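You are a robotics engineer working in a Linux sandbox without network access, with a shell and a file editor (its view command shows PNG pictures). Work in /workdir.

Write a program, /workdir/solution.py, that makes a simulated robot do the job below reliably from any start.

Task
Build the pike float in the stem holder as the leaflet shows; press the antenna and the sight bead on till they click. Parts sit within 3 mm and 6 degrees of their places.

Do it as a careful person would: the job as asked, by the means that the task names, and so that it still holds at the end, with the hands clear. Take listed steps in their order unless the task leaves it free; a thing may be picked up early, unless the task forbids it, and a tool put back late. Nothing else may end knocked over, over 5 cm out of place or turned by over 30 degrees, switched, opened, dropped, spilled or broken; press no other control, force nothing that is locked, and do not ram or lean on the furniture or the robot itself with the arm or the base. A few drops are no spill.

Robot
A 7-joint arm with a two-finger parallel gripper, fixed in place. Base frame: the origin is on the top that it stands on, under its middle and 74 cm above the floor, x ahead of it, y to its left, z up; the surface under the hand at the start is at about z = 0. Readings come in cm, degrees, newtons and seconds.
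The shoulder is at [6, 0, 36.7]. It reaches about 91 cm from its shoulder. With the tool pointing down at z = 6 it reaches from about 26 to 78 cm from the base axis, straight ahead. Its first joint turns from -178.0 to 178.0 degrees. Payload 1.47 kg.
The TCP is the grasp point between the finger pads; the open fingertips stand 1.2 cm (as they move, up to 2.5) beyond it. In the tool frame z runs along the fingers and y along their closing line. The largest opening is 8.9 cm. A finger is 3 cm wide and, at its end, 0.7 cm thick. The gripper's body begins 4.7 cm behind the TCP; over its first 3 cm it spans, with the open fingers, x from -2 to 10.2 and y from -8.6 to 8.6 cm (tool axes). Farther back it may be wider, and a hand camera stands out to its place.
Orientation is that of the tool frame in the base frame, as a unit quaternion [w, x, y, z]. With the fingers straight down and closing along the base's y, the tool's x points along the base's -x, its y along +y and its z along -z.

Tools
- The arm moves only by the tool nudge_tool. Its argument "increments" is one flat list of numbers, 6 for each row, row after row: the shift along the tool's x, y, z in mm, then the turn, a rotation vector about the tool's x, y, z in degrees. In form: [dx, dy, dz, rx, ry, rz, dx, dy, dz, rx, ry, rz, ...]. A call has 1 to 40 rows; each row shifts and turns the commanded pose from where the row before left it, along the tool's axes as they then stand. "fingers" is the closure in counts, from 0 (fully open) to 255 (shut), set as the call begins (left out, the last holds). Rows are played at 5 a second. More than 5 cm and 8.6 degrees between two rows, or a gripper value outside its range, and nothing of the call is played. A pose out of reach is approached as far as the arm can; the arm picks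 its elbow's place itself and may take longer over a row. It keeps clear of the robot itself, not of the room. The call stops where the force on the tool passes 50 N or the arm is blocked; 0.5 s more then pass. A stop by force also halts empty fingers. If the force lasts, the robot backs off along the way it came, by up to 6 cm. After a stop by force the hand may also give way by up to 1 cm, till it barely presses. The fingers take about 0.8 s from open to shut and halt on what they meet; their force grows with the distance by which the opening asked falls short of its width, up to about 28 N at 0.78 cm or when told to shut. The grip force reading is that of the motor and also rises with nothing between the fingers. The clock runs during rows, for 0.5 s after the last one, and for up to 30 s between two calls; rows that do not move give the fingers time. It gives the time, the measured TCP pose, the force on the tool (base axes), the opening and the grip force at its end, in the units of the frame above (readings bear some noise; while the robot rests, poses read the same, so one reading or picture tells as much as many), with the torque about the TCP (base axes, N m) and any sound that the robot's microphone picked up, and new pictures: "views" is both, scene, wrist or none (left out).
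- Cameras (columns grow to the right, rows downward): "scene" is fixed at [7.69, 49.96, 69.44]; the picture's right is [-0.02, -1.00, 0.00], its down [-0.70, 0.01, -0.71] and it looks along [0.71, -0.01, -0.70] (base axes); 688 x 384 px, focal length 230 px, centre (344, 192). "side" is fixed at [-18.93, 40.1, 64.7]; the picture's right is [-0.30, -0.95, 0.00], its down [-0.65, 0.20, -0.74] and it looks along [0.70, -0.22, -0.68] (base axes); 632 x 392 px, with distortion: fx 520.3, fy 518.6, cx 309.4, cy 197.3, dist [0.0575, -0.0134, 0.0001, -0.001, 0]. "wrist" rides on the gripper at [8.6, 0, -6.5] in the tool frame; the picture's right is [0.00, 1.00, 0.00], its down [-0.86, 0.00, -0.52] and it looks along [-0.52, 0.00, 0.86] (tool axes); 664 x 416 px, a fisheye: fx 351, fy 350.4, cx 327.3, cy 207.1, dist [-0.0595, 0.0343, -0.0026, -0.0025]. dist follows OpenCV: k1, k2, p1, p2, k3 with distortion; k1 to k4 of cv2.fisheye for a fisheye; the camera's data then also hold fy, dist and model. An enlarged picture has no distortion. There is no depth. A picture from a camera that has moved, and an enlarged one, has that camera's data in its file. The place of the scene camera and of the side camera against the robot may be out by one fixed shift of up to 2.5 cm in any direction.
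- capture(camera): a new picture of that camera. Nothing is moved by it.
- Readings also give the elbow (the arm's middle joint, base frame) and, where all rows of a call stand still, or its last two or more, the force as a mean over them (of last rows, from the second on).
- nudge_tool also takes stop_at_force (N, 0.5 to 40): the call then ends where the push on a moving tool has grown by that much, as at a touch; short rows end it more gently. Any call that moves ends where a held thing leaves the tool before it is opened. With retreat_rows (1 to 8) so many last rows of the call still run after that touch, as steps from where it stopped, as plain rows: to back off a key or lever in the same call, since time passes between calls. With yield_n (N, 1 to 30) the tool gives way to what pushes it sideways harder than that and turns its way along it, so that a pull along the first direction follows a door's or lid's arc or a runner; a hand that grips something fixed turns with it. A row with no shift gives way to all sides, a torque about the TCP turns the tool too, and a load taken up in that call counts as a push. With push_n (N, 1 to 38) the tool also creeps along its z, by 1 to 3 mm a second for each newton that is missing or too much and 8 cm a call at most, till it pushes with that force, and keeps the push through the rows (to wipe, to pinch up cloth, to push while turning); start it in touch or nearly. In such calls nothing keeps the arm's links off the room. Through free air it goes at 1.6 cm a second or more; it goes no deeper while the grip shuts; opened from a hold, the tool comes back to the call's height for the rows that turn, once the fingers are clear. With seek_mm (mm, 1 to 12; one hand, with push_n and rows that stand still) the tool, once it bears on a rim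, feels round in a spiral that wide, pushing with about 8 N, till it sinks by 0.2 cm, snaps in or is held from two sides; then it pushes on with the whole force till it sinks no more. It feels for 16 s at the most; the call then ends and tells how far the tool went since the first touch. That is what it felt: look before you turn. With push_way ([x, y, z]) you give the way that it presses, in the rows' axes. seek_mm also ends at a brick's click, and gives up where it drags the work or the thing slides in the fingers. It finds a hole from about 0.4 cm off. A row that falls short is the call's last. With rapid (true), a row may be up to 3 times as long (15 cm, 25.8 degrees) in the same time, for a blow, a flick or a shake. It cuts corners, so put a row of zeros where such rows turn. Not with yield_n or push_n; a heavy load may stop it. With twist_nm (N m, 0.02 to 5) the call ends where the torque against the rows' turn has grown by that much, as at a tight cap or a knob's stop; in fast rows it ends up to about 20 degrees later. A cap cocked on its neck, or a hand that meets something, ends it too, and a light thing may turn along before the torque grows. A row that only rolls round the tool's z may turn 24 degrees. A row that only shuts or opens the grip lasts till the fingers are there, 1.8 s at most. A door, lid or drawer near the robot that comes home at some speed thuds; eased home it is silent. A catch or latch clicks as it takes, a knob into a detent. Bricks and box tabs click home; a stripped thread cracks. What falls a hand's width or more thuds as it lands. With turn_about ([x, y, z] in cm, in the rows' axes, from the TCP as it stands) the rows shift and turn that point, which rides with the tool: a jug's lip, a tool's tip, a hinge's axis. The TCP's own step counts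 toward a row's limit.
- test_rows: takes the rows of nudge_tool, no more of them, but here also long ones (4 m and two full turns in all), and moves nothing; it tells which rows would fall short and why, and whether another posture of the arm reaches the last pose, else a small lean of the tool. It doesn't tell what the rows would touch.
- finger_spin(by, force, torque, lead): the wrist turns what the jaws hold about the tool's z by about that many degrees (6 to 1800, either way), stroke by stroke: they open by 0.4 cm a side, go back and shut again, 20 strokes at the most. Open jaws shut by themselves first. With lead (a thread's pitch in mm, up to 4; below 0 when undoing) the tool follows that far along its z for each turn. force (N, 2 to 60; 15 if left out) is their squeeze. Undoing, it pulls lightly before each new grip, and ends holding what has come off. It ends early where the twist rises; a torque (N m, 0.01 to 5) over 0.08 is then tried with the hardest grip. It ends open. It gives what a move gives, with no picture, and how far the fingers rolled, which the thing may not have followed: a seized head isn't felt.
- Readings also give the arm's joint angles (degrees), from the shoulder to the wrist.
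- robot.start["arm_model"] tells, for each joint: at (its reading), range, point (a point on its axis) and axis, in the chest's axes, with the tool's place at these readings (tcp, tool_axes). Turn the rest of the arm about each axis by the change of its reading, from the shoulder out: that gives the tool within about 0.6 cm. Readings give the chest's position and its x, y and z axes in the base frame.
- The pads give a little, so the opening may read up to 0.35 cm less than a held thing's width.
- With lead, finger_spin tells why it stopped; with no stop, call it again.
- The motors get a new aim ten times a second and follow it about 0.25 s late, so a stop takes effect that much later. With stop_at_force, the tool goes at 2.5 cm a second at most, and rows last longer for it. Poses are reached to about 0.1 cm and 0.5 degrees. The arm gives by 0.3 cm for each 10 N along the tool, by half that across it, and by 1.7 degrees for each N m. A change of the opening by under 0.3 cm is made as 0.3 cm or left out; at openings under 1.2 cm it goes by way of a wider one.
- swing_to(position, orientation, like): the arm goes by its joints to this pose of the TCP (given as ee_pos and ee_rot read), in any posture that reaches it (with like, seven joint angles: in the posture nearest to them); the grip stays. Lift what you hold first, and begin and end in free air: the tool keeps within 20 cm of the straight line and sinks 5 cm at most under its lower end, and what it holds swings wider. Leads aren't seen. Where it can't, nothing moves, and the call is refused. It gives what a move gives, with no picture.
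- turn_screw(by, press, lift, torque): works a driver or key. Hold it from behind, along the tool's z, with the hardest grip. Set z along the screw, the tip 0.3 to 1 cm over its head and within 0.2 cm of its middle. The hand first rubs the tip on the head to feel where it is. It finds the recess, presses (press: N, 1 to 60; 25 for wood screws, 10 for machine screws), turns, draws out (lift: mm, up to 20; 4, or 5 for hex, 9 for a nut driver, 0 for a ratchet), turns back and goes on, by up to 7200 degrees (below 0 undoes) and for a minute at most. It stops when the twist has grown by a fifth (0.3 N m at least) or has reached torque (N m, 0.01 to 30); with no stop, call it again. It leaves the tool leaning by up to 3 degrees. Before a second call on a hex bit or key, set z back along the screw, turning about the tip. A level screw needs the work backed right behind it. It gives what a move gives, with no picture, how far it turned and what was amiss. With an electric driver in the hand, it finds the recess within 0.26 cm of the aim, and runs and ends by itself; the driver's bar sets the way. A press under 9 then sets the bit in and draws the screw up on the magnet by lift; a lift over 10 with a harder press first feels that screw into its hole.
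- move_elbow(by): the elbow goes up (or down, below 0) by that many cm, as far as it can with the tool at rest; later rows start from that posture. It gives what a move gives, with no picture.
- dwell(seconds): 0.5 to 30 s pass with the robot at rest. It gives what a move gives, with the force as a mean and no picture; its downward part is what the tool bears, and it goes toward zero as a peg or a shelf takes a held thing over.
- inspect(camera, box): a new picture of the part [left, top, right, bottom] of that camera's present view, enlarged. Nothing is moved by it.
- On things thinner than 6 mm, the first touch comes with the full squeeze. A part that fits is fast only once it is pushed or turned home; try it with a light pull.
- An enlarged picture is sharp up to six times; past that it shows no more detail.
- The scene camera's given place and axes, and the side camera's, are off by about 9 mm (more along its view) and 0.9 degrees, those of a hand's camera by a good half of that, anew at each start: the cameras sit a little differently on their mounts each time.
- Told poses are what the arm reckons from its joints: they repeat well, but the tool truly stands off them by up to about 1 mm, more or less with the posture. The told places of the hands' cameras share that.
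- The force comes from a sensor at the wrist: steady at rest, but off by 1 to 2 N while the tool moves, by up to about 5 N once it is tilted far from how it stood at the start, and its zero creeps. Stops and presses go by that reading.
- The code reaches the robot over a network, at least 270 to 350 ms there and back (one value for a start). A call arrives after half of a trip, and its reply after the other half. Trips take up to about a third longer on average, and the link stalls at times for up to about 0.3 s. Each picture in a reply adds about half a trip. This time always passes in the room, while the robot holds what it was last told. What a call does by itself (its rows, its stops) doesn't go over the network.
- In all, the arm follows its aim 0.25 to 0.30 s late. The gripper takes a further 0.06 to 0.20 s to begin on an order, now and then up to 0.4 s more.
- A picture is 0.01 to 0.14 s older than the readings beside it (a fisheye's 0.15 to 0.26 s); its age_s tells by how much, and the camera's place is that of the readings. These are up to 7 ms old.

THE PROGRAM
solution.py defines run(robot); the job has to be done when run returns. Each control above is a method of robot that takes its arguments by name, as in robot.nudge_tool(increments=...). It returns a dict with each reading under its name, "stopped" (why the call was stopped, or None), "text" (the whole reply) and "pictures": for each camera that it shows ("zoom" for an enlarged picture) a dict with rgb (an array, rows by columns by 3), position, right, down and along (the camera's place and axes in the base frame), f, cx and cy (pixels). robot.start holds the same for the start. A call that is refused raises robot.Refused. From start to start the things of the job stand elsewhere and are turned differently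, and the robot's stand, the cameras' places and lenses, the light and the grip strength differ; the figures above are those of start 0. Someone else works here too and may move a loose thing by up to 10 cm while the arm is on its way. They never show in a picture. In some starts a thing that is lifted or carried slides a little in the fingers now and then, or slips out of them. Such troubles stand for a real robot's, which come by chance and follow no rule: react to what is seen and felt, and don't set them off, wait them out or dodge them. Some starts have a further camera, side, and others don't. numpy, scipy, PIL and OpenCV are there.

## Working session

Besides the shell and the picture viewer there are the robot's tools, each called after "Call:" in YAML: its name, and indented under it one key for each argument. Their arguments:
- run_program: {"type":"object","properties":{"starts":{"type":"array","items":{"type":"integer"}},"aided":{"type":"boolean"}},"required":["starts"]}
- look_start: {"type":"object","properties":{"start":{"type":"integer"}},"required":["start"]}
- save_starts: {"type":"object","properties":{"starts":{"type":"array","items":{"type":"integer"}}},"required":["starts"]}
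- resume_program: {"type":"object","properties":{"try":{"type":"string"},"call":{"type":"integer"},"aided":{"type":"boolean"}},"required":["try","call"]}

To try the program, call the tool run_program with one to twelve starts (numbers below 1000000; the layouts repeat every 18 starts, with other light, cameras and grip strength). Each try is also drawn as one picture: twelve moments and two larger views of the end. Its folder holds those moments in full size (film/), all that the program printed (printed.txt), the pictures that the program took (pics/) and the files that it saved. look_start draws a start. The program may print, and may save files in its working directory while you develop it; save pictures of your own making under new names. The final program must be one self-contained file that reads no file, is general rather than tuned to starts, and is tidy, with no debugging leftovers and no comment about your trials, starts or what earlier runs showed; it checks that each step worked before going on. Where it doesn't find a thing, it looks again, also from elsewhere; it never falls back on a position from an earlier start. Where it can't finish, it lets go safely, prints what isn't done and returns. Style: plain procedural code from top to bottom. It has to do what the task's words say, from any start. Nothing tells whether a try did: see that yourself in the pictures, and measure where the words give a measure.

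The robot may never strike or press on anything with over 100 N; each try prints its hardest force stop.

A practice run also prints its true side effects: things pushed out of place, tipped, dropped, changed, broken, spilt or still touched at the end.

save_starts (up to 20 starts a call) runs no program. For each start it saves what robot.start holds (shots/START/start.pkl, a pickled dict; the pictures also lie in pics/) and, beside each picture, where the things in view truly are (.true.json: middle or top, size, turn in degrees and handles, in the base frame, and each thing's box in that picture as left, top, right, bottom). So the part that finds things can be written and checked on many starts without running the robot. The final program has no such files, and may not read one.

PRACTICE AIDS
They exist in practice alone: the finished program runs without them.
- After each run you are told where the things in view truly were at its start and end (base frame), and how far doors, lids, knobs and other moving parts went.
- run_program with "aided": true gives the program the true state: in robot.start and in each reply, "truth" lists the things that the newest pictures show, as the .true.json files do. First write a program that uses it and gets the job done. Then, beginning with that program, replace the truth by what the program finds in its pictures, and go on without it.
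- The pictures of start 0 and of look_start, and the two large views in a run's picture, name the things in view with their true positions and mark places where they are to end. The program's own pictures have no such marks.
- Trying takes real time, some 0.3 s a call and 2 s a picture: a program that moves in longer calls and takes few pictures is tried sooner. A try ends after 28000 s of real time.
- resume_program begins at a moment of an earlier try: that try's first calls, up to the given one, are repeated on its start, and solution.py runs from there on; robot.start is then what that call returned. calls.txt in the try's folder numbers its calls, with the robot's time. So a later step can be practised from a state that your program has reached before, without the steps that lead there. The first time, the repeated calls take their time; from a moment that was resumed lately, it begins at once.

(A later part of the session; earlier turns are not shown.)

```bash
cd /workdir/runs/012_start10; grep -v ' - ' log.txt | grep -v "< match shape\|cpu 0.0" | cut -c1-210 | awk 'NR>22' | head -120
```

```text
  37   60.7       spots white collar ([38.09  8.65], [45.84 26.65], [36.84 26.65]) ([38.19  8.71  0.64], [ 0.97  0.19 -0.16]) TRUE [38.3, 8.7, 0.5] tilt 0
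  37   60.7       spots lime antenna ([28.84 38.4 ]) ([28.89 38.31  3.55], [ 0. -0.  1.]) TRUE [29.0, 38.2, 3.8] tilt 0
  37   60.7       spots red sight bead ([19.34 39.65]) ([18.79 39.98  0.81], [-0.  0.  1.]) TRUE [18.9, 39.9, 1.0] tilt 0
  37   60.7   < study_holder  True  cpu 15.3
  37   60.7 < find_holder  True  cpu 15.5
  37   60.7 > add_part  stem
  37   60.7   > find  stem
  44   83.4     < match stem ([28.99 22.26  8.61], [ 0. -0.  1.], 0.67) TRUE [29.0, 22.2, 8.6] tilt 0 cpu 0.2
  44   83.4   < find  ([28.99 22.26  8.61], [ 0. -0.  1.]) TRUE [29.0, 22.2, 8.6] tilt 0 cpu 0.8
  44   83.4   < plan_grasp stem (0.01, [29.   22.25 14.5 ], R(yaw -140 pitch -0.0), 1.88, ([ 0.   -0.01  5.89], [-0.  0. -1.]), False) TRUE [29.0, 22.2, 8.6] tilt 0 cpu 0.4
  44   83.4   > take  stem (0.01, [29.   22.25 14.5 ], R(yaw -140 pitch -0.0), 1.88, ([ 0.   -0.01  5.89], [-0.  0. -1.]), False)
  48   93.1     < match stem ([29.04 22.28  8.61], [ 0. -0.  1.], 0.63) TRUE [29.0, 22.2, 8.6] tilt 0 cpu 0.1
  57  109.1   < take  ([ 0.06 -0.01  5.83], [-0.  0. -1.]) TRUE [29.0, 22.2, 12.6] tilt 0 cpu 0.2
  57  109.1   > mount  stem ([ 0.06 -0.01  5.83], [-0.  0. -1.])
  57  109.1     < plan_mount stem R(yaw -143 pitch 0.0) TRUE [29.0, 22.2, 12.6] tilt 0 cpu 0.4
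  63  123.0     > inspect_held  stem ([ 0.06 -0.01  5.83], [-0.  0. -1.])
  64  123.0       < match stem ([36.6  28.03 14.97], [ 0. -0.  1.], 0.78) TRUE [36.7, 28.0, 15.1] tilt 0 cpu 0.1
  64  123.0       < match stem ([36.46 27.92 14.78], [-0.01 -0.02  1.  ], 0.79) TRUE [36.7, 28.0, 15.1] tilt 0 cpu 0.1
  64  123.0     < inspect_held  ([-0.16  0.    6.02], [-0.  0. -1.]) TRUE [36.7, 28.0, 15.1] tilt 0 cpu 0.3
  66  129.5     > thread  stem ([-0.16  0.    6.02], [-0.  0. -1.]) [41.48 26.77  2.99]
 102  184.9   < mount  True TRUE [41.5, 26.7, 8.2] tilt 0 cpu 0.9
 102  184.9   > on_float  stem
 108  190.9     < match stem ([41.49 26.74  8.2 ], [-0.  0.  1.], 0.65) TRUE [41.5, 26.7, 8.2] tilt 0 cpu 0.2
 108  190.9   < on_float  ([41.49 26.74  8.2 ], [-0.  0.  1.]) TRUE [41.5, 26.7, 8.2] tilt 0 cpu 0.9
 108  190.9 < add_part  True TRUE [41.5, 26.7, 8.2] tilt 0 cpu 3.2
 108  190.9 > add_part  small steel ring
 108  190.9   > find  small steel ring
 114  199.4     < match small steel ring ([34.96  9.85  0.46], [0. 0. 1.], 0.97) TRUE [35.0, 9.8, 0.5] tilt 0 cpu 0.4
 114  199.4     < match white collar ([35.07 10.1   1.08], [ 0.8   0.6  -0.05], 0.37) TRUE [38.3, 8.7, 0.5] tilt 0 cpu 0.5
 114  199.4   < find  ([34.96  9.85  0.46], [0. 0. 1.]) TRUE [35.0, 9.8, 0.5] tilt 0 cpu 1.9
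 114  199.4   < plan_grasp small steel ring (0.06, [34.96  9.85  2.72], R(yaw -190 pitch -0.0), 2.87, ([0.   0.   2.26], [ 0. -0. -1.]), False) TRUE [35.0, 9.8, 0.5] tilt 0 cpu 0.4
 114  199.4   > take  small steel ring (0.06, [34.96  9.85  2.72], R(yaw -190 pitch -0.0), 2.87, ([0.   0.   2.26], [ 0. -0. -1.]), False)
 118  215.6     < match small steel ring ([35.01  9.84  0.46], [0. 0. 1.], 1.00) TRUE [35.0, 9.8, 0.5] tilt 0 cpu 0.2
 127  231.6   < take  ([-0.03  0.    2.25], [ 0. -0. -1.]) TRUE [34.9, 9.8, 4.5] tilt 0 cpu 0.2
 127  231.6   > mount  small steel ring ([-0.03  0.    2.25], [ 0. -0. -1.])
 127  231.6     < plan_mount small steel ring R(yaw -143 pitch -0.0) TRUE [34.9, 9.8, 4.5] tilt 0 cpu 0.3
 133  245.6     > inspect_held  small steel ring ([-0.03  0.    2.25], [ 0. -0. -1.])
 134  245.6       < match small steel ring ([36.72 28.19 20.81], [0. 0. 1.], 0.86) TRUE [36.7, 28.1, 20.8] tilt 0 cpu 0.1
 134  245.6       < match small steel ring ([36.65 28.14 20.73], [0.02 0.01 1.  ], 0.85) TRUE [36.7, 28.1, 20.8] tilt 0 cpu 0.2
 134  245.6     < inspect_held  ([0.05 0.01 2.22], [ 0. -0. -1.]) TRUE [36.7, 28.1, 20.8] tilt 0 cpu 0.4
 136  252.4     > thread  small steel ring ([0.05 0.01 2.22], [ 0. -0. -1.]) [41.48 26.76 15.83]
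 143  273.1   < mount  True TRUE [41.5, 26.7, 3.8] tilt 0 cpu 1.1
 143  273.1   > on_float  small steel ring
 149  285.3     < match small steel ring ([41.51 26.84  3.71], [-0.01 -0.    1.  ], 0.86) TRUE [41.5, 26.7, 3.8] tilt 0 cpu 0.3
 149  285.3   < on_float  ([41.51 26.84  3.71], [-0.01 -0.    1.  ]) TRUE [41.5, 26.7, 3.8] tilt 0 cpu 1.0
 149  285.3 < add_part  True TRUE [41.5, 26.7, 3.8] tilt 0 cpu 4.6
 149  285.3 > add_part  large brass ring
 149  285.3   > find  large brass ring
 155  291.8     < match large brass ring ([39.29 18.93  0.45], [ 0. -0.  1.], 0.97) TRUE [39.3, 18.9, 0.5] tilt 0 cpu 0.4
 155  291.8   < find  ([39.29 18.93  0.45], [ 0. -0.  1.]) TRUE [39.3, 18.9, 0.5] tilt 0 cpu 1.0
 155  291.8   < plan_grasp large brass ring (0.39, [39.29 18.93  2.72], R(yaw -140 pitch -0.0), 3.50, ([0.   0.   2.27], [ 0.  0. -1.]), False) TRUE [39.3, 18.9, 0.5] tilt 0 cpu 0.4
 155  291.8   > take  large brass ring (0.39, [39.29 18.93  2.72], R(yaw -140 pitch -0.0), 3.50, ([0.   0.   2.27], [ 0.  0. -1.]), False)
 159  306.6     < match large brass ring ([39.31 18.95  0.45], [ 0. -0.  1.], 0.99) TRUE [39.3, 18.9, 0.5] tilt 0 cpu 0.1
 164  318.0   < take  ([0.02 0.   2.27], [ 0.  0. -1.]) TRUE [39.3, 18.9, 4.5] tilt 0 cpu 0.2
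 164  318.0   > mount  large brass ring ([0.02 0.   2.27], [ 0.  0. -1.])
 164  318.0     < plan_mount large brass ring R(yaw -143 pitch -0.0) TRUE [39.3, 18.9, 4.5] tilt 0 cpu 0.4
 170  329.8     > inspect_held  large brass ring ([0.02 0.   2.27], [ 0.  0. -1.])
 171  329.8       < match large brass ring ([36.64 28.11 20.74], [ 0. -0.  1.], 0.95) TRUE [36.7, 28.1, 20.8] tilt 0 cpu 0.1
 171  329.8       < match large brass ring ([36.62 28.09 20.71], [0.01 0.   1.  ], 0.96) TRUE [36.7, 28.1, 20.8] tilt 0 cpu 0.1
 171  329.8     < inspect_held  ([-0.02  0.03  2.35], [ 0.  0. -1.]) TRUE [36.7, 28.1, 20.8] tilt 0 cpu 0.3
 173  336.4     > thread  large brass ring ([-0.02  0.03  2.35], [ 0.  0. -1.]) [41.53 26.84 15.85]
 184  361.1   < mount  True TRUE [41.5, 26.7, 4.7] tilt 0 cpu 1.0
 184  361.1   > on_float  large brass ring
 190  367.8     < match large brass ring ([41.5  26.84  4.63], [-0.01  0.    1.  ], 0.84) TRUE [41.5, 26.7, 4.7] tilt 0 cpu 0.2
 190  367.8   < on_float  ([41.5  26.84  4.63], [-0.01  0.    1.  ]) TRUE [41.5, 26.7, 4.7] tilt 0 cpu 0.9
 190  367.8 < add_part  True TRUE [41.5, 26.7, 4.7] tilt 0 cpu 3.5
 190  367.8 > add_part  balsa belly
 190  367.8   > find  balsa belly
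 196  379.2     < match balsa belly ([53.4  37.74  2.36], [-0. -0.  1.], 0.97) TRUE [53.4, 37.6, 2.4] tilt 0 cpu 0.8
 196  379.2   < find  ([53.4  37.74  2.36], [-0. -0.  1.]) TRUE [53.4, 37.6, 2.4] tilt 0 cpu 1.4
 196  379.2   < plan_grasp balsa belly (0.01, [53.4  37.74  5.35], R(yaw -140 pitch -0.0), 6.00, ([0.   0.   2.99], [-0. -0. -1.]), False) TRUE [53.4, 37.6, 2.4] tilt 0 cpu 0.4
 196  379.2   > take  balsa belly (0.01, [53.4  37.74  5.35], R(yaw -140 pitch -0.0), 6.00, ([0.   0.   2.99], [-0. -0. -1.]), False)
 200  394.5     < match balsa belly ([53.39 37.71  2.36], [-0. -0.  1.], 0.85) TRUE [53.4, 37.6, 2.4] tilt 0 cpu 0.2
 206  407.4   < take  ([0.03 0.   2.98], [-0. -0. -1.]) TRUE [53.4, 37.7, 6.5] tilt 0 cpu 0.2
 206  407.4   > mount  balsa belly ([0.03 0.   2.98], [-0. -0. -1.])
 206  407.4     < plan_mount balsa belly R(yaw -143 pitch 0.0) TRUE [53.4, 37.7, 6.5] tilt 0 cpu 0.3
 212  418.6     > inspect_held  balsa belly ([0.03 0.   2.98], [-0. -0. -1.])
 213  418.6       < match balsa belly ([36.64 28.13 22.62], [ 0.01 -0.    1.  ], 0.75) TRUE [36.6, 28.1, 22.6] tilt 0 cpu 0.1
 213  418.6       < match balsa belly ([36.61 28.13 22.6 ], [ 0.01 -0.01  1.  ], 0.75) TRUE [36.6, 28.1, 22.6] tilt 0 cpu 0.1
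 213  418.6     < inspect_held  ([0.04 0.03 2.99], [ 0.  0. -1.]) TRUE [36.6, 28.1, 22.6] tilt 0 cpu 0.4
 215  425.2     > thread  balsa belly ([0.04 0.03 2.99], [ 0.  0. -1.]) [41.54 26.79 15.82]
 222  445.3   < mount  True TRUE [41.5, 26.7, 7.5] tilt 0 cpu 1.0
 222  445.3   > on_float  balsa belly
 228  452.1     < match balsa belly ([41.47 26.81  7.49], [0. 0. 1.], 0.78) TRUE [41.5, 26.7, 7.5] tilt 0 cpu 0.3
 228  452.1   < on_float  ([41.47 26.81  7.49], [0. 0. 1.]) TRUE [41.5, 26.7, 7.5] tilt 0 cpu 0.9
 228  452.1 < add_part  True TRUE [41.5, 26.7, 7.5] tilt 0 cpu 4.1
 228  452.1 > add_part  black band
 228  452.1   > find  black band
 234  468.2     < match black band ([43.25 41.62  0.45], [0. 0. 1.], 0.98) TRUE [43.3, 41.5, 0.5] tilt 0 cpu 0.2
 234  468.2   < find  ([43.25 41.62  0.45], [0. 0. 1.]) TRUE [43.3, 41.5, 0.5] tilt 0 cpu 0.9
 234  468.2   < plan_grasp black band (0.22, [43.25 41.62  2.56], R(yaw -240 pitch -0.0), 6.00, ([0.   0.   2.11], [-0. -0. -1.]), False) TRUE [43.3, 41.5, 0.5] tilt 0 cpu 0.4
 234  468.2   > take  black band (0.22, [43.25 41.62  2.56], R(yaw -240 pitch -0.0), 6.00, ([0.   0.   2.11], [-0. -0. -1.]), False)
 238  485.8     < match black band ([43.27 41.6   0.45], [0. 0. 1.], 0.95) TRUE [43.3, 41.5, 0.5] tilt 0 cpu 0.1
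 244  498.9   < take  ([0.03 0.   2.05], [-0. -0. -1.]) TRUE [43.3, 41.5, 4.5] tilt 0 cpu 0.2
 244  498.9   > mount  black band ([0.03 0.   2.05], [-0. -0. -1.])
 244  498.9     < plan_mount black band R(yaw -143 pitch 0.0) TRUE [43.3, 41.5, 4.5] tilt 0 cpu 0.3
 250  512.8     > inspect_held  black band ([0.03 0.   2.05], [-0. -0. -1.])
 251  512.8       < match black band ([36.68 28.24 20.81], [-0. -0.  1.], 0.95) TRUE [36.7, 28.2, 20.8] tilt 0 cpu 0.1
 251  512.8       < match black band ([36.67 28.23 20.8 ], [ 0. -0.  1.], 0.97) TRUE [36.7, 28.2, 20.8] tilt 0 cpu 0.1
 251  512.8     < inspect_held  ([0.06 0.01 2.09], [-0. -0. -1.]) TRUE [36.7, 28.2, 20.8] tilt 0 cpu 0.3
 253  519.5     > thread  black band ([0.06 0.01 2.09], [-0. -0. -1.]) [41.56 26.78 15.81]
 260  539.4   < mount  True TRUE [41.5, 26.7, 10.4] tilt 0 cpu 0.9
 260  539.4   > on_float  black band
 266  545.0     < match black band ([41.47 26.76 10.35], [0. 0. 1.], 0.88) TRUE [41.5, 26.7, 10.4] tilt 0 cpu 0.2
 266  545.0   < on_float  ([41.47 26.76 10.35], [0. 0. 1.]) TRUE [41.5, 26.7, 10.4] tilt 0 cpu 0.8
 266  545.0 < add_part  True TRUE [41.5, 26.7, 10.4] tilt 0 cpu 3.3
 266  545.0 > add_part  orange crown
 266  545.0   > find  orange crown
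 272  560.8     < match orange crown ([62.14 25.94  1.46], [0. 0. 1.], 0.89) TRUE [62.2, 25.8, 1.5] tilt 0 cpu 0.3
 272  560.8   < find  ([62.14 25.94  1.46], [0. 0. 1.]) TRUE [62.2, 25.8, 1.5] tilt 0 cpu 0.9
 272  560.8   < plan_grasp orange crown (0.01, [62.14 25.94  2.56], R(yaw -160 pitch -0.0), 5.99, ([0.  0.  1.1], [ 0.  0. -1.]), False) TRUE [62.2, 25.8, 1.5] tilt 0 cpu 0.3
 272  560.8   > take  orange crown (0.01, [62.14 25.94  2.56], R(yaw -160 pitch -0.0), 5.99, ([0.  0.  1.1], [ 0.  0. -1.]), False)
 276  576.4     < match orange crown ([62.15 25.93  1.46], [0. 0. 1.], 0.85) TRUE [62.2, 25.8, 1.5] tilt 0 cpu 0.1
 280  587.2   < take  ([-0.01  0.    1.07], [ 0.  0. -1.]) TRUE [62.2, 25.9, 5.5] tilt 0 cpu 0.2
 280  587.2   > mount  orange crown ([-0.01  0.    1.07], [ 0.  0. -1.])
 280  587.2     < plan_mount orange crown R(yaw -143 pitch -0.0) TRUE [62.2, 25.9, 5.5] tilt 0 cpu 0.3
 286  599.8     > inspect_held  orange crown ([-0.01  0.    1.07], [ 0.  0. -1.])
 287  599.8       < match orange crown ([36.74 28.2  21.86], [-0.  0.  1.], 0.69) TRUE [36.7, 28.1, 21.8] tilt 0 cpu 0.1
 287  599.8       < match orange crown ([36.76 28.22 21.89], [0.01 0.01 1.  ], 0.70) TRUE [36.7, 28.1, 21.8] tilt 0 cpu 0.1
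 287  599.8     < inspect_held  ([0.08 0.03 1.02], [ 0.  0. -1.]) TRUE [36.7, 28.1, 21.8] tilt 0 cpu 0.2
```

View /workdir/runs/012_start10/film.png

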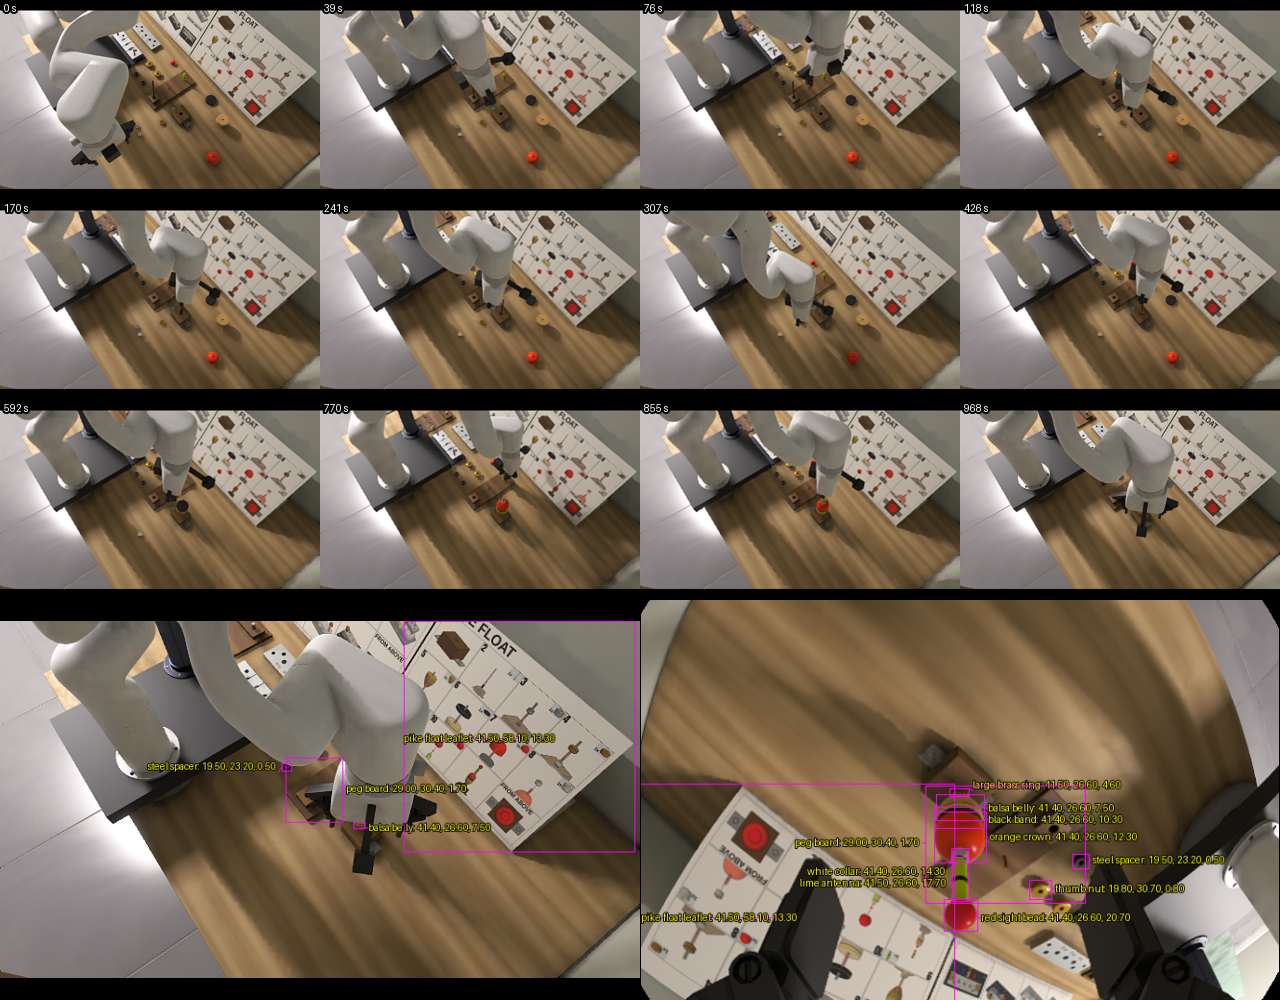

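```bash
cd /workdir/runs/012_start10; awk '$1>=63 && $1<=102' log.txt | cut -c1-130; echo; awk '$1>=372' log.txt | cut -c1-150 | grep -v "swing\|> \(find\|take\|add\|on_f\|insp\)" | head -130
```

```text
  63  123.0     < match shape ([41.48 26.77  2.99], [0.01 0.   1.  ], 1.00)  cpu 0.1
  63  123.0     > inspect_held  stem ([ 0.06 -0.01  5.83], [-0.  0. -1.])
  64  123.0       < match stem ([36.6  28.03 14.97], [ 0. -0.  1.], 0.78) TRUE [36.7, 28.0, 15.1] tilt 0 cpu 0.1
  64  123.0       < match stem ([36.46 27.92 14.78], [-0.01 -0.02  1.  ], 0.79) TRUE [36.7, 28.0, 15.1] tilt 0 cpu 0.1
  64  123.0     < inspect_held  ([-0.16  0.    6.02], [-0.  0. -1.]) TRUE [36.7, 28.0, 15.1] tilt 0 cpu 0.3
  65  127.4     - nudge [41.65, 26.7, 21.03] F [-0.3, -0.3, 0.0] op 0.48  
  66  129.5     - nudge [41.57, 26.84, 18.06] F [-0.2, -0.6, -0.1] op 0.48  
  66  129.5     > thread  stem ([-0.16  0.    6.02], [-0.  0. -1.]) [41.48 26.77  2.99]
  67  130.6       - nudge [41.6, 26.91, 17.0] F [-0.2, -0.6, 0.2] op 0.48  
  68  131.7       - nudge [41.71, 26.83, 17.04] F [-0.1, -0.4, 0.0] op 0.48  
  69  132.8       - nudge [41.59, 26.93, 17.01] F [0.0, -0.5, 0.1] op 0.48  
  70  133.9       - nudge [41.69, 26.84, 16.99] F [-0.1, -0.5, 0.0] op 0.48  
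  71  135.0       - nudge [41.69, 26.85, 17.0] F [-0.1, -0.4, -0.1] op 0.48  
  72  137.7       - nudge [41.7, 26.88, 16.38] F [-0.1, -0.4, 0.1] op 0.48 STOP stopped in row 10: the force on the tool changed b
  73  138.8       - nudge [41.7, 26.89, 17.17] F [-0.3, -0.6, 0.2] op 0.48  
  74  139.9       - nudge [41.84, 26.88, 16.92] F [-0.2, -0.5, -0.1] op 0.48  
  75  142.6       - nudge [41.86, 26.91, 16.42] F [-0.2, -0.5, 0.5] op 0.48 STOP stopped in row 9: the force on the tool changed b
  76  143.7       - nudge [41.8, 26.84, 17.08] F [-0.4, -0.4, -0.2] op 0.48  
  77  144.8       - nudge [41.78, 27.11, 17.12] F [-0.2, -0.5, -0.1] op 0.48  
  78  145.9       - nudge [41.76, 26.97, 16.99] F [-0.3, -0.5, -0.1] op 0.48  
  79  147.0       - nudge [41.76, 26.97, 16.98] F [-0.3, -0.5, 0.0] op 0.48  
  80  148.1       - nudge [41.66, 27.04, 16.99] F [-0.3, -0.4, -0.1] op 0.48  
  81  149.2       - nudge [41.81, 27.07, 17.05] F [-0.2, -0.5, -0.1] op 0.48  
  82  151.9       - nudge [41.79, 27.09, 16.45] F [-0.3, -0.3, 0.4] op 0.48 STOP stopped in row 9: the force on the tool changed b
  83  153.0       - nudge [41.78, 27.08, 17.09] F [-0.1, -0.5, -0.1] op 0.48  
  84  154.1       - nudge [41.59, 26.95, 17.01] F [-0.3, -0.6, -0.2] op 0.48  
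  85  155.2       - nudge [41.55, 27.14, 16.99] F [-0.1, -0.6, -0.3] op 0.48  
  86  156.3       - nudge [41.58, 26.95, 17.1] F [-0.3, -0.5, -0.1] op 0.48  
  87  157.4       - nudge [41.48, 27.05, 16.96] F [-0.2, -0.5, 0.0] op 0.48  
  88  158.5       - nudge [41.65, 27.07, 16.95] F [-0.4, -0.4, 0.0] op 0.48  
  89  161.1       - nudge [41.68, 27.09, 16.43] F [-0.3, -0.5, 0.4] op 0.48 STOP stopped in row 9: the force on the tool changed b
  90  162.2       - nudge [41.65, 27.05, 17.09] F [-0.3, -0.4, 0.0] op 0.48  
  91  163.3       - nudge [41.52, 26.89, 17.09] F [-0.2, -0.5, -0.1] op 0.48  
  92  164.4       - nudge [41.44, 26.81, 16.96] F [-0.1, -0.4, -0.2] op 0.48  
  93  165.5       - nudge [41.5, 26.89, 16.95] F [-0.3, -0.4, -0.1] op 0.48  
  94  168.6       - nudge [41.51, 26.9, 16.32] F [-0.3, -0.5, 0.1] op 0.48 STOP stopped in row 11: the force on the tool changed b
  95  169.7       - nudge [41.44, 26.95, 17.14] F [-0.4, -0.5, 0.0] op 0.48  
  96  170.8       - nudge [41.59, 26.69, 17.03] F [-0.3, -0.5, 0.1] op 0.48  
  97  173.8       - nudge [41.57, 26.69, 15.92] F [-0.5, 0.1, 0.2] op 0.48  
  97  173.8     < thread  True TRUE [41.5, 26.6, 10.1] tilt 0 cpu 0.0
  98  177.9     - nudge [41.58, 26.76, 14.04] F [-0.7, -0.5, 0.6] op 0.48 STOP stopped in row 15: the force on the tool changed by
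  99  179.2     - nudge [41.58, 26.76, 14.03] F [-0.4, -0.6, 0.2] op 1.68  
 100  181.5     - nudge [41.55, 26.7, 17.01] F [-0.4, -0.6, -0.1] op 1.68  
 101  183.0     - nudge [41.53, 26.71, 29.04] F [-0.1, -0.5, -0.1] op 1.68  
 102  184.9     - nudge [41.56, 26.72, 29.03] F [-0.3, -0.7, 0.0] op 8.88  
 102  184.9   < mount  True TRUE [41.5, 26.7, 8.2] tilt 0 cpu 0.9
 102  184.9   > on_float  stem

 372  770.4     - nudge [29.1, 38.35, 7.0] F [-0.4, 0.1, -0.4] op 2.59  
 373  771.5     - nudge [29.04, 38.25, 6.98] F [-0.5, 0.1, -0.4] op 2.59  
 374  772.6     - nudge [28.94, 38.3, 6.96] F [-0.4, 0.1, -0.6] op 2.59  
 375  773.7     - nudge [28.94, 38.3, 6.97] F [-0.5, 0.1, -0.5] op 2.59  
 376  774.8     - nudge [28.94, 38.3, 6.97] F [-0.2, 0.0, -0.5] op 2.59  
 377  775.9     - nudge [29.03, 38.24, 6.96] F [-0.2, 0.1, -0.6] op 2.59  
 378  778.2     - nudge [28.98, 38.38, 6.03] F [-0.1, 0.1, -0.6] op 2.59  
 379  779.7     - nudge [28.97, 38.38, 6.02] F [-0.1, 0.0, -0.5] op 1.2  
 380  782.2     - nudge [28.97, 38.34, 9.99] F [-0.1, 0.2, -0.8] op 1.2  
 380  782.2   < take  ([-0.08  0.    2.2 ], [ 0. -0. -1.]) TRUE [29.0, 38.2, 7.8] tilt 1 cpu 0.2
 380  782.2   > mount  lime antenna ([-0.08  0.    2.2 ], [ 0. -0. -1.])
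 380  782.2     < plan_mount lime antenna R(yaw -143 pitch -0.0) TRUE [29.0, 38.2, 7.8] tilt 1 cpu 0.3
 381  784.4     - nudge [28.98, 38.27, 28.95] F [-0.1, 0.0, -0.8] op 1.2  
 383  788.5     - nudge [41.51, 21.9, 25.19] F [0.1, -0.2, -0.5] op 1.2  
 385  793.1     - nudge [36.66, 28.13, 25.32] F [-0.2, -0.1, -0.8] op 1.2  
 386  793.1     < match shape ([41.52 26.78 15.4 ], [-0. -0.  1.], 0.57)  cpu 0.2
 387  793.1       < match lime antenna ([36.45 28.01 22.91], [-0. -0.  1.], 0.61) TRUE [36.6, 28.0, 23.1] tilt 0 cpu 0.1
 387  793.1       < match lime antenna ([36.3  27.86 22.66], [-0.02 -0.03  1.  ], 0.70) TRUE [36.6, 28.0, 23.1] tilt 0 cpu 0.1
 387  793.1     < inspect_held  ([-0.46  0.    2.65], [-0.03  0.01 -1.  ]) TRUE [36.6, 28.0, 23.1] tilt 0 cpu 0.3
 388  797.6     - nudge [41.88, 27.0, 25.34] F [-0.3, 0.0, -0.9] op 1.2  
 389  799.7     - nudge [41.82, 26.97, 22.75] F [0.0, 0.1, -1.0] op 1.2  
 389  799.7     > thread  lime antenna ([-0.46  0.    2.65], [-0.03  0.01 -1.  ]) [41.52 26.78 15.85]
 390  800.8       - nudge [41.72, 26.94, 21.76] F [0.0, 0.0, -0.6] op 1.2  
 391  801.9       - nudge [41.86, 27.06, 21.71] F [-0.1, -0.1, -0.7] op 1.2  
 392  803.0       - nudge [41.87, 26.91, 21.72] F [-0.1, 0.0, -0.8] op 1.2  
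 393  804.1       - nudge [41.79, 26.98, 21.72] F [-0.1, 0.0, -0.8] op 1.2  
 394  807.2       - nudge [41.85, 27.0, 20.81] F [0.0, -0.2, 3.1] op 1.2  
 394  807.2     < thread  True TRUE [41.8, 26.9, 18.6] tilt 0 cpu 0.0
 395  808.7     - nudge [41.8, 27.11, 20.82] F [-0.1, -0.1, 0.2] op 1.2 STOP stopped in row 3: the force on the tool changed by as much as was asked; 
 395  808.7     > press 
 396  809.8       - nudge [41.82, 27.01, 20.81] F [0.0, -0.1, 2.6] op 1.2  
 397  810.9       - nudge [41.82, 27.13, 20.82] F [-0.2, -0.1, 4.1] op 1.2  
 398  812.0       - nudge [41.88, 27.16, 20.82] F [-0.2, -0.1, 5.8] op 1.2  
 399  813.1       - nudge [41.85, 27.14, 20.81] F [-0.1, 0.0, 8.8] op 1.2  
 400  814.2       - nudge [41.86, 27.18, 20.81] F [-0.2, -0.2, 10.2] op 1.2  
 401  815.3       - nudge [41.88, 27.17, 20.8] F [-0.2, 0.0, 13.2] op 1.2  
 402  816.4       - nudge [41.85, 27.14, 20.8] F [-0.2, 0.1, 14.9] op 1.2  
 403  817.5       - nudge [41.91, 27.14, 20.8] F [-0.1, -0.2, 17.7] op 1.2  
 404  818.6       - nudge [41.9, 27.19, 20.8] F [-0.2, -0.2, 19.4] op 1.2  
 405  819.7       - nudge [41.85, 27.22, 20.8] F [0.0, -0.1, 22.7] op 1.2  
 406  820.8       - nudge [41.88, 27.09, 20.78] F [-0.2, -0.1, 24.2] op 1.2  
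 407  821.9       - nudge [41.89, 27.19, 20.77] F [-0.3, -0.2, 27.2] op 1.2  
 408  823.0       - nudge [41.25, 26.73, 19.21] F [0.2, -0.1, 4.9] op 1.15  
 409  824.1       - nudge [41.67, 27.01, 19.06] F [0.1, 0.3, 5.6] op 1.15  
 410  825.2       - nudge [41.84, 27.08, 19.05] F [-0.1, -0.1, 7.6] op 1.15  
 411  826.3       - nudge [41.87, 27.15, 19.01] F [0.0, 0.0, 9.1] op 1.15  
 412  827.4       - nudge [41.88, 27.16, 18.97] F [0.1, -0.1, 10.3] op 1.15  
 413  828.7       - nudge [41.73, 26.96, 20.79] F [-0.2, 0.1, -0.9] op 1.15  
 413  828.7     < press  None  cpu 0.0
 414  830.0     - nudge [41.76, 26.96, 20.81] F [-0.3, 0.1, -0.9] op 2.33  
 415  832.3     - nudge [41.77, 27.02, 23.82] F [-0.1, 0.0, -0.9] op 2.33  
 416  833.6     - nudge [41.73, 26.93, 28.99] F [-0.4, 0.1, -0.7] op 2.33  
 417  835.3     - nudge [41.75, 26.95, 28.96] F [-0.4, 0.0, -0.7] op 8.88  
 417  835.3   < mount  True TRUE [41.5, 26.7, 17.8] tilt 0 cpu 0.9
 423  840.3     < match lime antenna ([41.49 26.81 17.82], [ 0.01 -0.    1.  ], 0.93) TRUE [41.5, 26.7, 17.8] tilt 0 cpu 0.2
 423  840.3   < on_float  ([41.49 26.81 17.82], [ 0.01 -0.    1.  ]) TRUE [41.5, 26.7, 17.8] tilt 0 cpu 0.8
 423  840.3   > press_with_fingertips  lime antenna ([41.49 26.81 17.82], [ 0.01 -0.    1.  ])
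 424  843.6     - nudge [50.14, 21.76, 28.99] F [-0.3, 0.2, -0.6] op 0.0  
 426  848.7     - nudge [41.56, 26.73, 24.0] F [-0.2, 0.2, -0.7] op 0.0  
 427  852.4     - nudge [41.61, 26.73, 23.06] F [-0.2, 0.0, 0.4] op 0.0 STOP stopped in row 14: the force on the tool changed by as much as was asked;
 427  852.4     > press 
 428  853.5       - nudge [41.66, 26.77, 23.04] F [-0.2, 0.0, 2.7] op 0.0  
 429  854.6       - nudge [41.61, 26.77, 23.02] F [-0.1, 0.3, 4.5] op 0.0  
 430  855.7       - nudge [41.64, 26.7, 23.01] F [-0.1, 0.2, 5.9] op 0.0  
 431  856.8       - nudge [41.69, 26.84, 22.98] F [-0.3, 0.1, 8.6] op 0.0  
 432  857.9       - nudge [41.64, 26.74, 22.98] F [-0.2, -0.1, 10.1] op 0.0  
 433  859.0       - nudge [41.66, 26.75, 22.97] F [-0.3, -0.1, 11.5] op 0.0  
 434  860.1       - nudge [41.7, 26.75, 22.92] F [-0.2, -0.2, 13.6] op 0.0  
 435  861.2       - nudge [41.7, 26.82, 22.91] F [-0.2, -0.1, 15.8] op 0.0  
 436  862.3       - nudge [41.63, 26.78, 22.87] F [-0.1, 0.1, 17.3] op 0.0  
 437  863.4       - nudge [41.66, 26.8, 22.87] F [0.1, 0.1, 20.1] op 0.0  
 438  864.5       - nudge [41.67, 26.76, 22.86] F [0.0, 0.2, 21.7] op 0.0  
 439  865.6       - nudge [41.71, 26.73, 22.86] F [0.0, 0.0, 23.3] op 0.0  
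 440  866.7       - nudge [41.62, 26.8, 22.88] F [0.1, 0.0, 26.3] op 0.0  
 441  867.8       - nudge [41.7, 26.78, 22.84] F [0.1, 0.0, 27.9] op 0.0  
 442  868.9       - nudge [41.69, 26.77, 22.84] F [0.0, -0.1, 29.6] op 0.0  
 443  870.0       - nudge [41.66, 26.81, 22.83] F [0.3, -0.1, 32.5] op 0.0  
 444  871.1       - nudge [41.68, 26.68, 22.8] F [0.3, -0.2, 34.1] op 0.0  
 445  872.2       - nudge [41.51, 26.65, 22.96] F [-0.2, -0.1, -0.8] op 0.0  ['heard: snap']
 445  872.2     < press  None  cpu 0.0
 446  873.7     - nudge [41.61, 26.76, 22.98] F [-0.2, 0.0, -0.8] op 1.2  
 447  875.8     - nudge [41.56, 26.72, 25.98] F [-0.4, 0.1, -1.0] op 1.2  
 448  876.9     - nudge [41.52, 26.7, 29.07] F [-0.2, 0.0, -0.9] op 1.2  
 449  878.8     - nudge [41.54, 26.71, 29.03] F [-0.2, 0.1, -1.0] op 8.88  
 449  878.8   < press_with_fingertips  None TRUE [41.5, 26.7, 17.7] tilt 0 cpu 0.1
 449  878.8 < add_part  True TRUE [41.5, 26.7, 17.7] tilt 0 cpu 3.4
 455  885.4     < match red sight bead ([18.83 39.98  1.04], [-0. -0.  1.], 0.78) TRUE [18.9, 39.9, 1.0] tilt 0 cpu 0.3
 455  885.4   < find  ([18.83 39.98  1.04], [-0. -0.  1.]) TRUE [18.9, 39.9, 1.0] tilt 0 cpu 0.9
 455  885.4   < plan_grasp red sight bead (0.06, [18.83 39.98  2.71], R(yaw -140 pitch -0.0), 3.68, ([-0.    0.    1.67], [-0.  0. -1.]), False) TRUE 
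 456  888.9     - nudge [19.36, 29.63, 29.0] F [-0.2, 0.1, -0.9] op 3.67  
 458  901.1     - nudge [18.82, 40.01, 9.85] F [-0.3, -0.2, -0.7] op 3.67  
 459  901.1     < match red sight bead ([18.87 40.05  1.04], [-0. -0.  1.], 0.72) TRUE [18.9, 39.9, 1.0] tilt 0 cpu 0.1
 460  905.3     - nudge [18.9, 40.12, 3.77] F [-0.3, -0.2, -1.0] op 3.67  
 461  906.4     - nudge [18.86, 40.0, 3.73] F [-0.4, 0.0, -0.9] op 3.67  
 462  907.5     - nudge [18.91, 40.08, 3.74] F [-0.3, 0.0, -0.8] op 3.67  
 463  908.6     - nudge [18.85, 40.01, 3.73] F [-0.5, -0.1, -0.9] op 3.67  
 464  909.7     - nudge [18.94, 40.09, 3.62] F [-0.5, -0.1, -0.9] op 3.67  
 465  910.8     - nudge [18.75, 40.05, 3.73] F [-0.3, 0.2, -0.9] op 3.67  
 466  913.1     - nudge [18.93, 40.03, 2.71] F [-0.4, -0.1, -0.9] op 3.67  
 467  914.8     - nudge [18.92, 40.01, 2.71] F [-0.5, -0.1, -0.9] op 2.23  
 468  917.3     - nudge [18.92, 40.0, 6.67] F [-0.1, -0.2, -0.5] op 2.23  
 468  917.3   < take  ([-0.04  0.    1.67], [-0.  0. -1.]) TRUE [18.9, 39.9, 5.0] tilt 0 cpu 0.2
 468  917.3   > mount  red sight bead ([-0.04  0.    1.67], [-0.  0. -1.])
 468  917.3     < plan_mount red sight bead R(yaw -143 pitch 0.0) TRUE [18.9, 39.9, 5.0] tilt 0 cpu 0.3
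 469  919.7     - nudge [18.84, 39.91, 29.07] F [-0.4, 0.4, -0.7] op 2.23  
 471  924.7     - nudge [41.5, 21.62, 27.71] F [-0.4, 0.0, -0.9] op 2.23  
 473  929.4     - nudge [36.65, 28.16, 27.73] F [-0.2, -0.1, -0.8] op 2.23  
 474  929.4     < match lime antenna ([41.55 26.81 17.7 ], [-0. -0.  1.], 0.91) TRUE [41.5, 26.7, 17.7] tilt 0 cpu 0.2
 475  929.4       < match red sight bead ([36.56 28.06 25.92], [0. 0. 1.], 0.80) TRUE [36.6, 28.0, 26.0] tilt 0 cpu 0.1
 475  929.4       < match red sight bead ([36.65 28.13 26.02], [0. 0. 1.], 0.77) TRUE [36.6, 28.0, 26.0] tilt 0 cpu 0.1
 475  929.4     < inspect_held  ([-0.13  0.02  1.81], [-0.  0. -1.]) TRUE [36.6, 28.0, 26.0] tilt 0 cpu 0.3
 476  933.9     - nudge [41.75, 26.82, 27.77] F [-0.5, -0.2, -0.8] op 2.23  
 477  936.0     - nudge [41.59, 26.99, 24.8] F [-0.5, -0.1, -0.9] op 2.23  
 477  936.0     > thread  red sight bead ([-0.13  0.02  1.81], [-0.  0. -1.]) [41.55 26.81 20.5 ]
 478  937.1       - nudge [41.71, 26.89, 23.72] F [-0.4, -0.1, -1.0] op 2.23  
 479  938.2       - nudge [41.59, 26.94, 23.72] F [-0.2, -0.1, -0.7] op 2.23  
 480  939.3       - nudge [41.67, 26.88, 23.7] F [-0.4, -0.1, -0.8] op 2.23  
 481  942.4       - nudge [41.65, 26.85, 22.6] F [-0.4, -0.2, -0.9] op 2.23  
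 481  942.4     < thread  True TRUE [41.6, 26.7, 20.9] tilt 0 cpu 0.0
 482  944.3     - nudge [41.71, 26.9, 22.51] F [-0.3, -0.4, -0.1] op 2.23 STOP stopped in row 4: the force on the tool changed by as much as was asked
 482  944.3     > press 
 483  945.4       - nudge [41.66, 26.88, 22.49] F [-0.3, -0.3, 2.7] op 2.23  
 484  946.5       - nudge [41.75, 26.94, 22.48] F [-0.4, -0.3, 4.3] op 2.23  
 485  947.6       - nudge [41.69, 26.94, 22.47] F [-0.4, -0.4, 5.9] op 2.23  
 486  948.7       - nudge [41.82, 26.95, 22.44] F [-0.4, -0.3, 8.8] op 2.23  
 487  949.8       - nudge [41.8, 26.95, 22.44] F [-0.4, -0.5, 10.4] op 2.23  
 488  950.9       - nudge [41.8, 26.93, 22.42] F [-0.3, -0.2, 13.1] op 2.23  
 489  952.0       - nudge [41.77, 27.0, 22.42] F [-0.3, -0.2, 14.7] op 2.23  
 490  953.1       - nudge [41.79, 26.96, 22.41] F [-0.3, -0.2, 16.1] op 2.23  
 491  954.2       - nudge [41.72, 26.91, 22.33] F [-0.5, -0.1, 17.7] op 2.23  ['heard: snap']
```

```bash
cd /workdir/runs/012_start10; ls m_*.jpg | tr '\n' ' '; cat > /workdir/dev/ms.py <<'E'
import sys,glob,cv2,numpy as np
d=sys.argv[1]; fs=[f for c in sys.argv[2:] for f in sorted(glob.glob('%s/m_%04d_*.jpg'%(d,int(c))))]
ims=[cv2.imread(f) for f in fs]; rows=[[]]
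for im in ims:
    if sum(i.shape[1] for i in rows[-1])+im.shape[1]>2000: rows.append([])
    rows[-1].append(im)
W=max(sum(i.shape[1] for i in r) for r in rows)
cv2.imwrite('/workdir/dev/a.png',np.vstack([np.pad(np.hstack(r),((0,0),(0,W-sum(i.shape[1] for i in r)),(0,0))) for r in rows]))
E
python3 /workdir/dev/ms.py . 64 134 213 287 386 387 475
```

```text
m_0044_001.jpg m_0048_002.jpg m_0063_003.jpg m_0064_004.jpg m_0064_005.jpg m_0108_006.jpg m_0114_007.jpg m_0114_008.jpg m_0114_009.jpg m_0118_010.jpg m_0133_011.jpg m_0134_012.jpg m_0134_013.jpg m_0149_014.jpg m_0155_015.jpg m_0159_016.jpg m_0170_017.jpg m_0171_018.jpg m_0171_019.jpg m_0190_020.jpg m_0196_021.jpg m_0200_022.jpg m_0212_023.jpg m_0213_024.jpg m_0213_025.jpg m_0228_026.jpg m_0234_027.jpg m_0238_028.jpg m_0250_029.jpg m_0251_030.jpg m_0251_031.jpg m_0266_032.jpg m_0272_033.jpg m_0276_034.jpg m_0286_035.jpg m_0287_036.jpg m_0287_037.jpg m_0302_038.jpg m_0308_039.jpg m_0308_040.jpg m_0308_041.jpg m_0312_042.jpg m_0326_043.jpg m_0327_044.jpg m_0327_045.jpg m_0361_046.jpg m_0367_047.jpg m_0371_048.jpg m_0386_049.jpg m_0387_050.jpg m_0387_051.jpg m_0423_052.jpg m_0455_053.jpg m_0459_054.jpg m_0474_055.jpg m_0475_056.jpg m_0475_057.jpg m_0502_058.jpg 
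```

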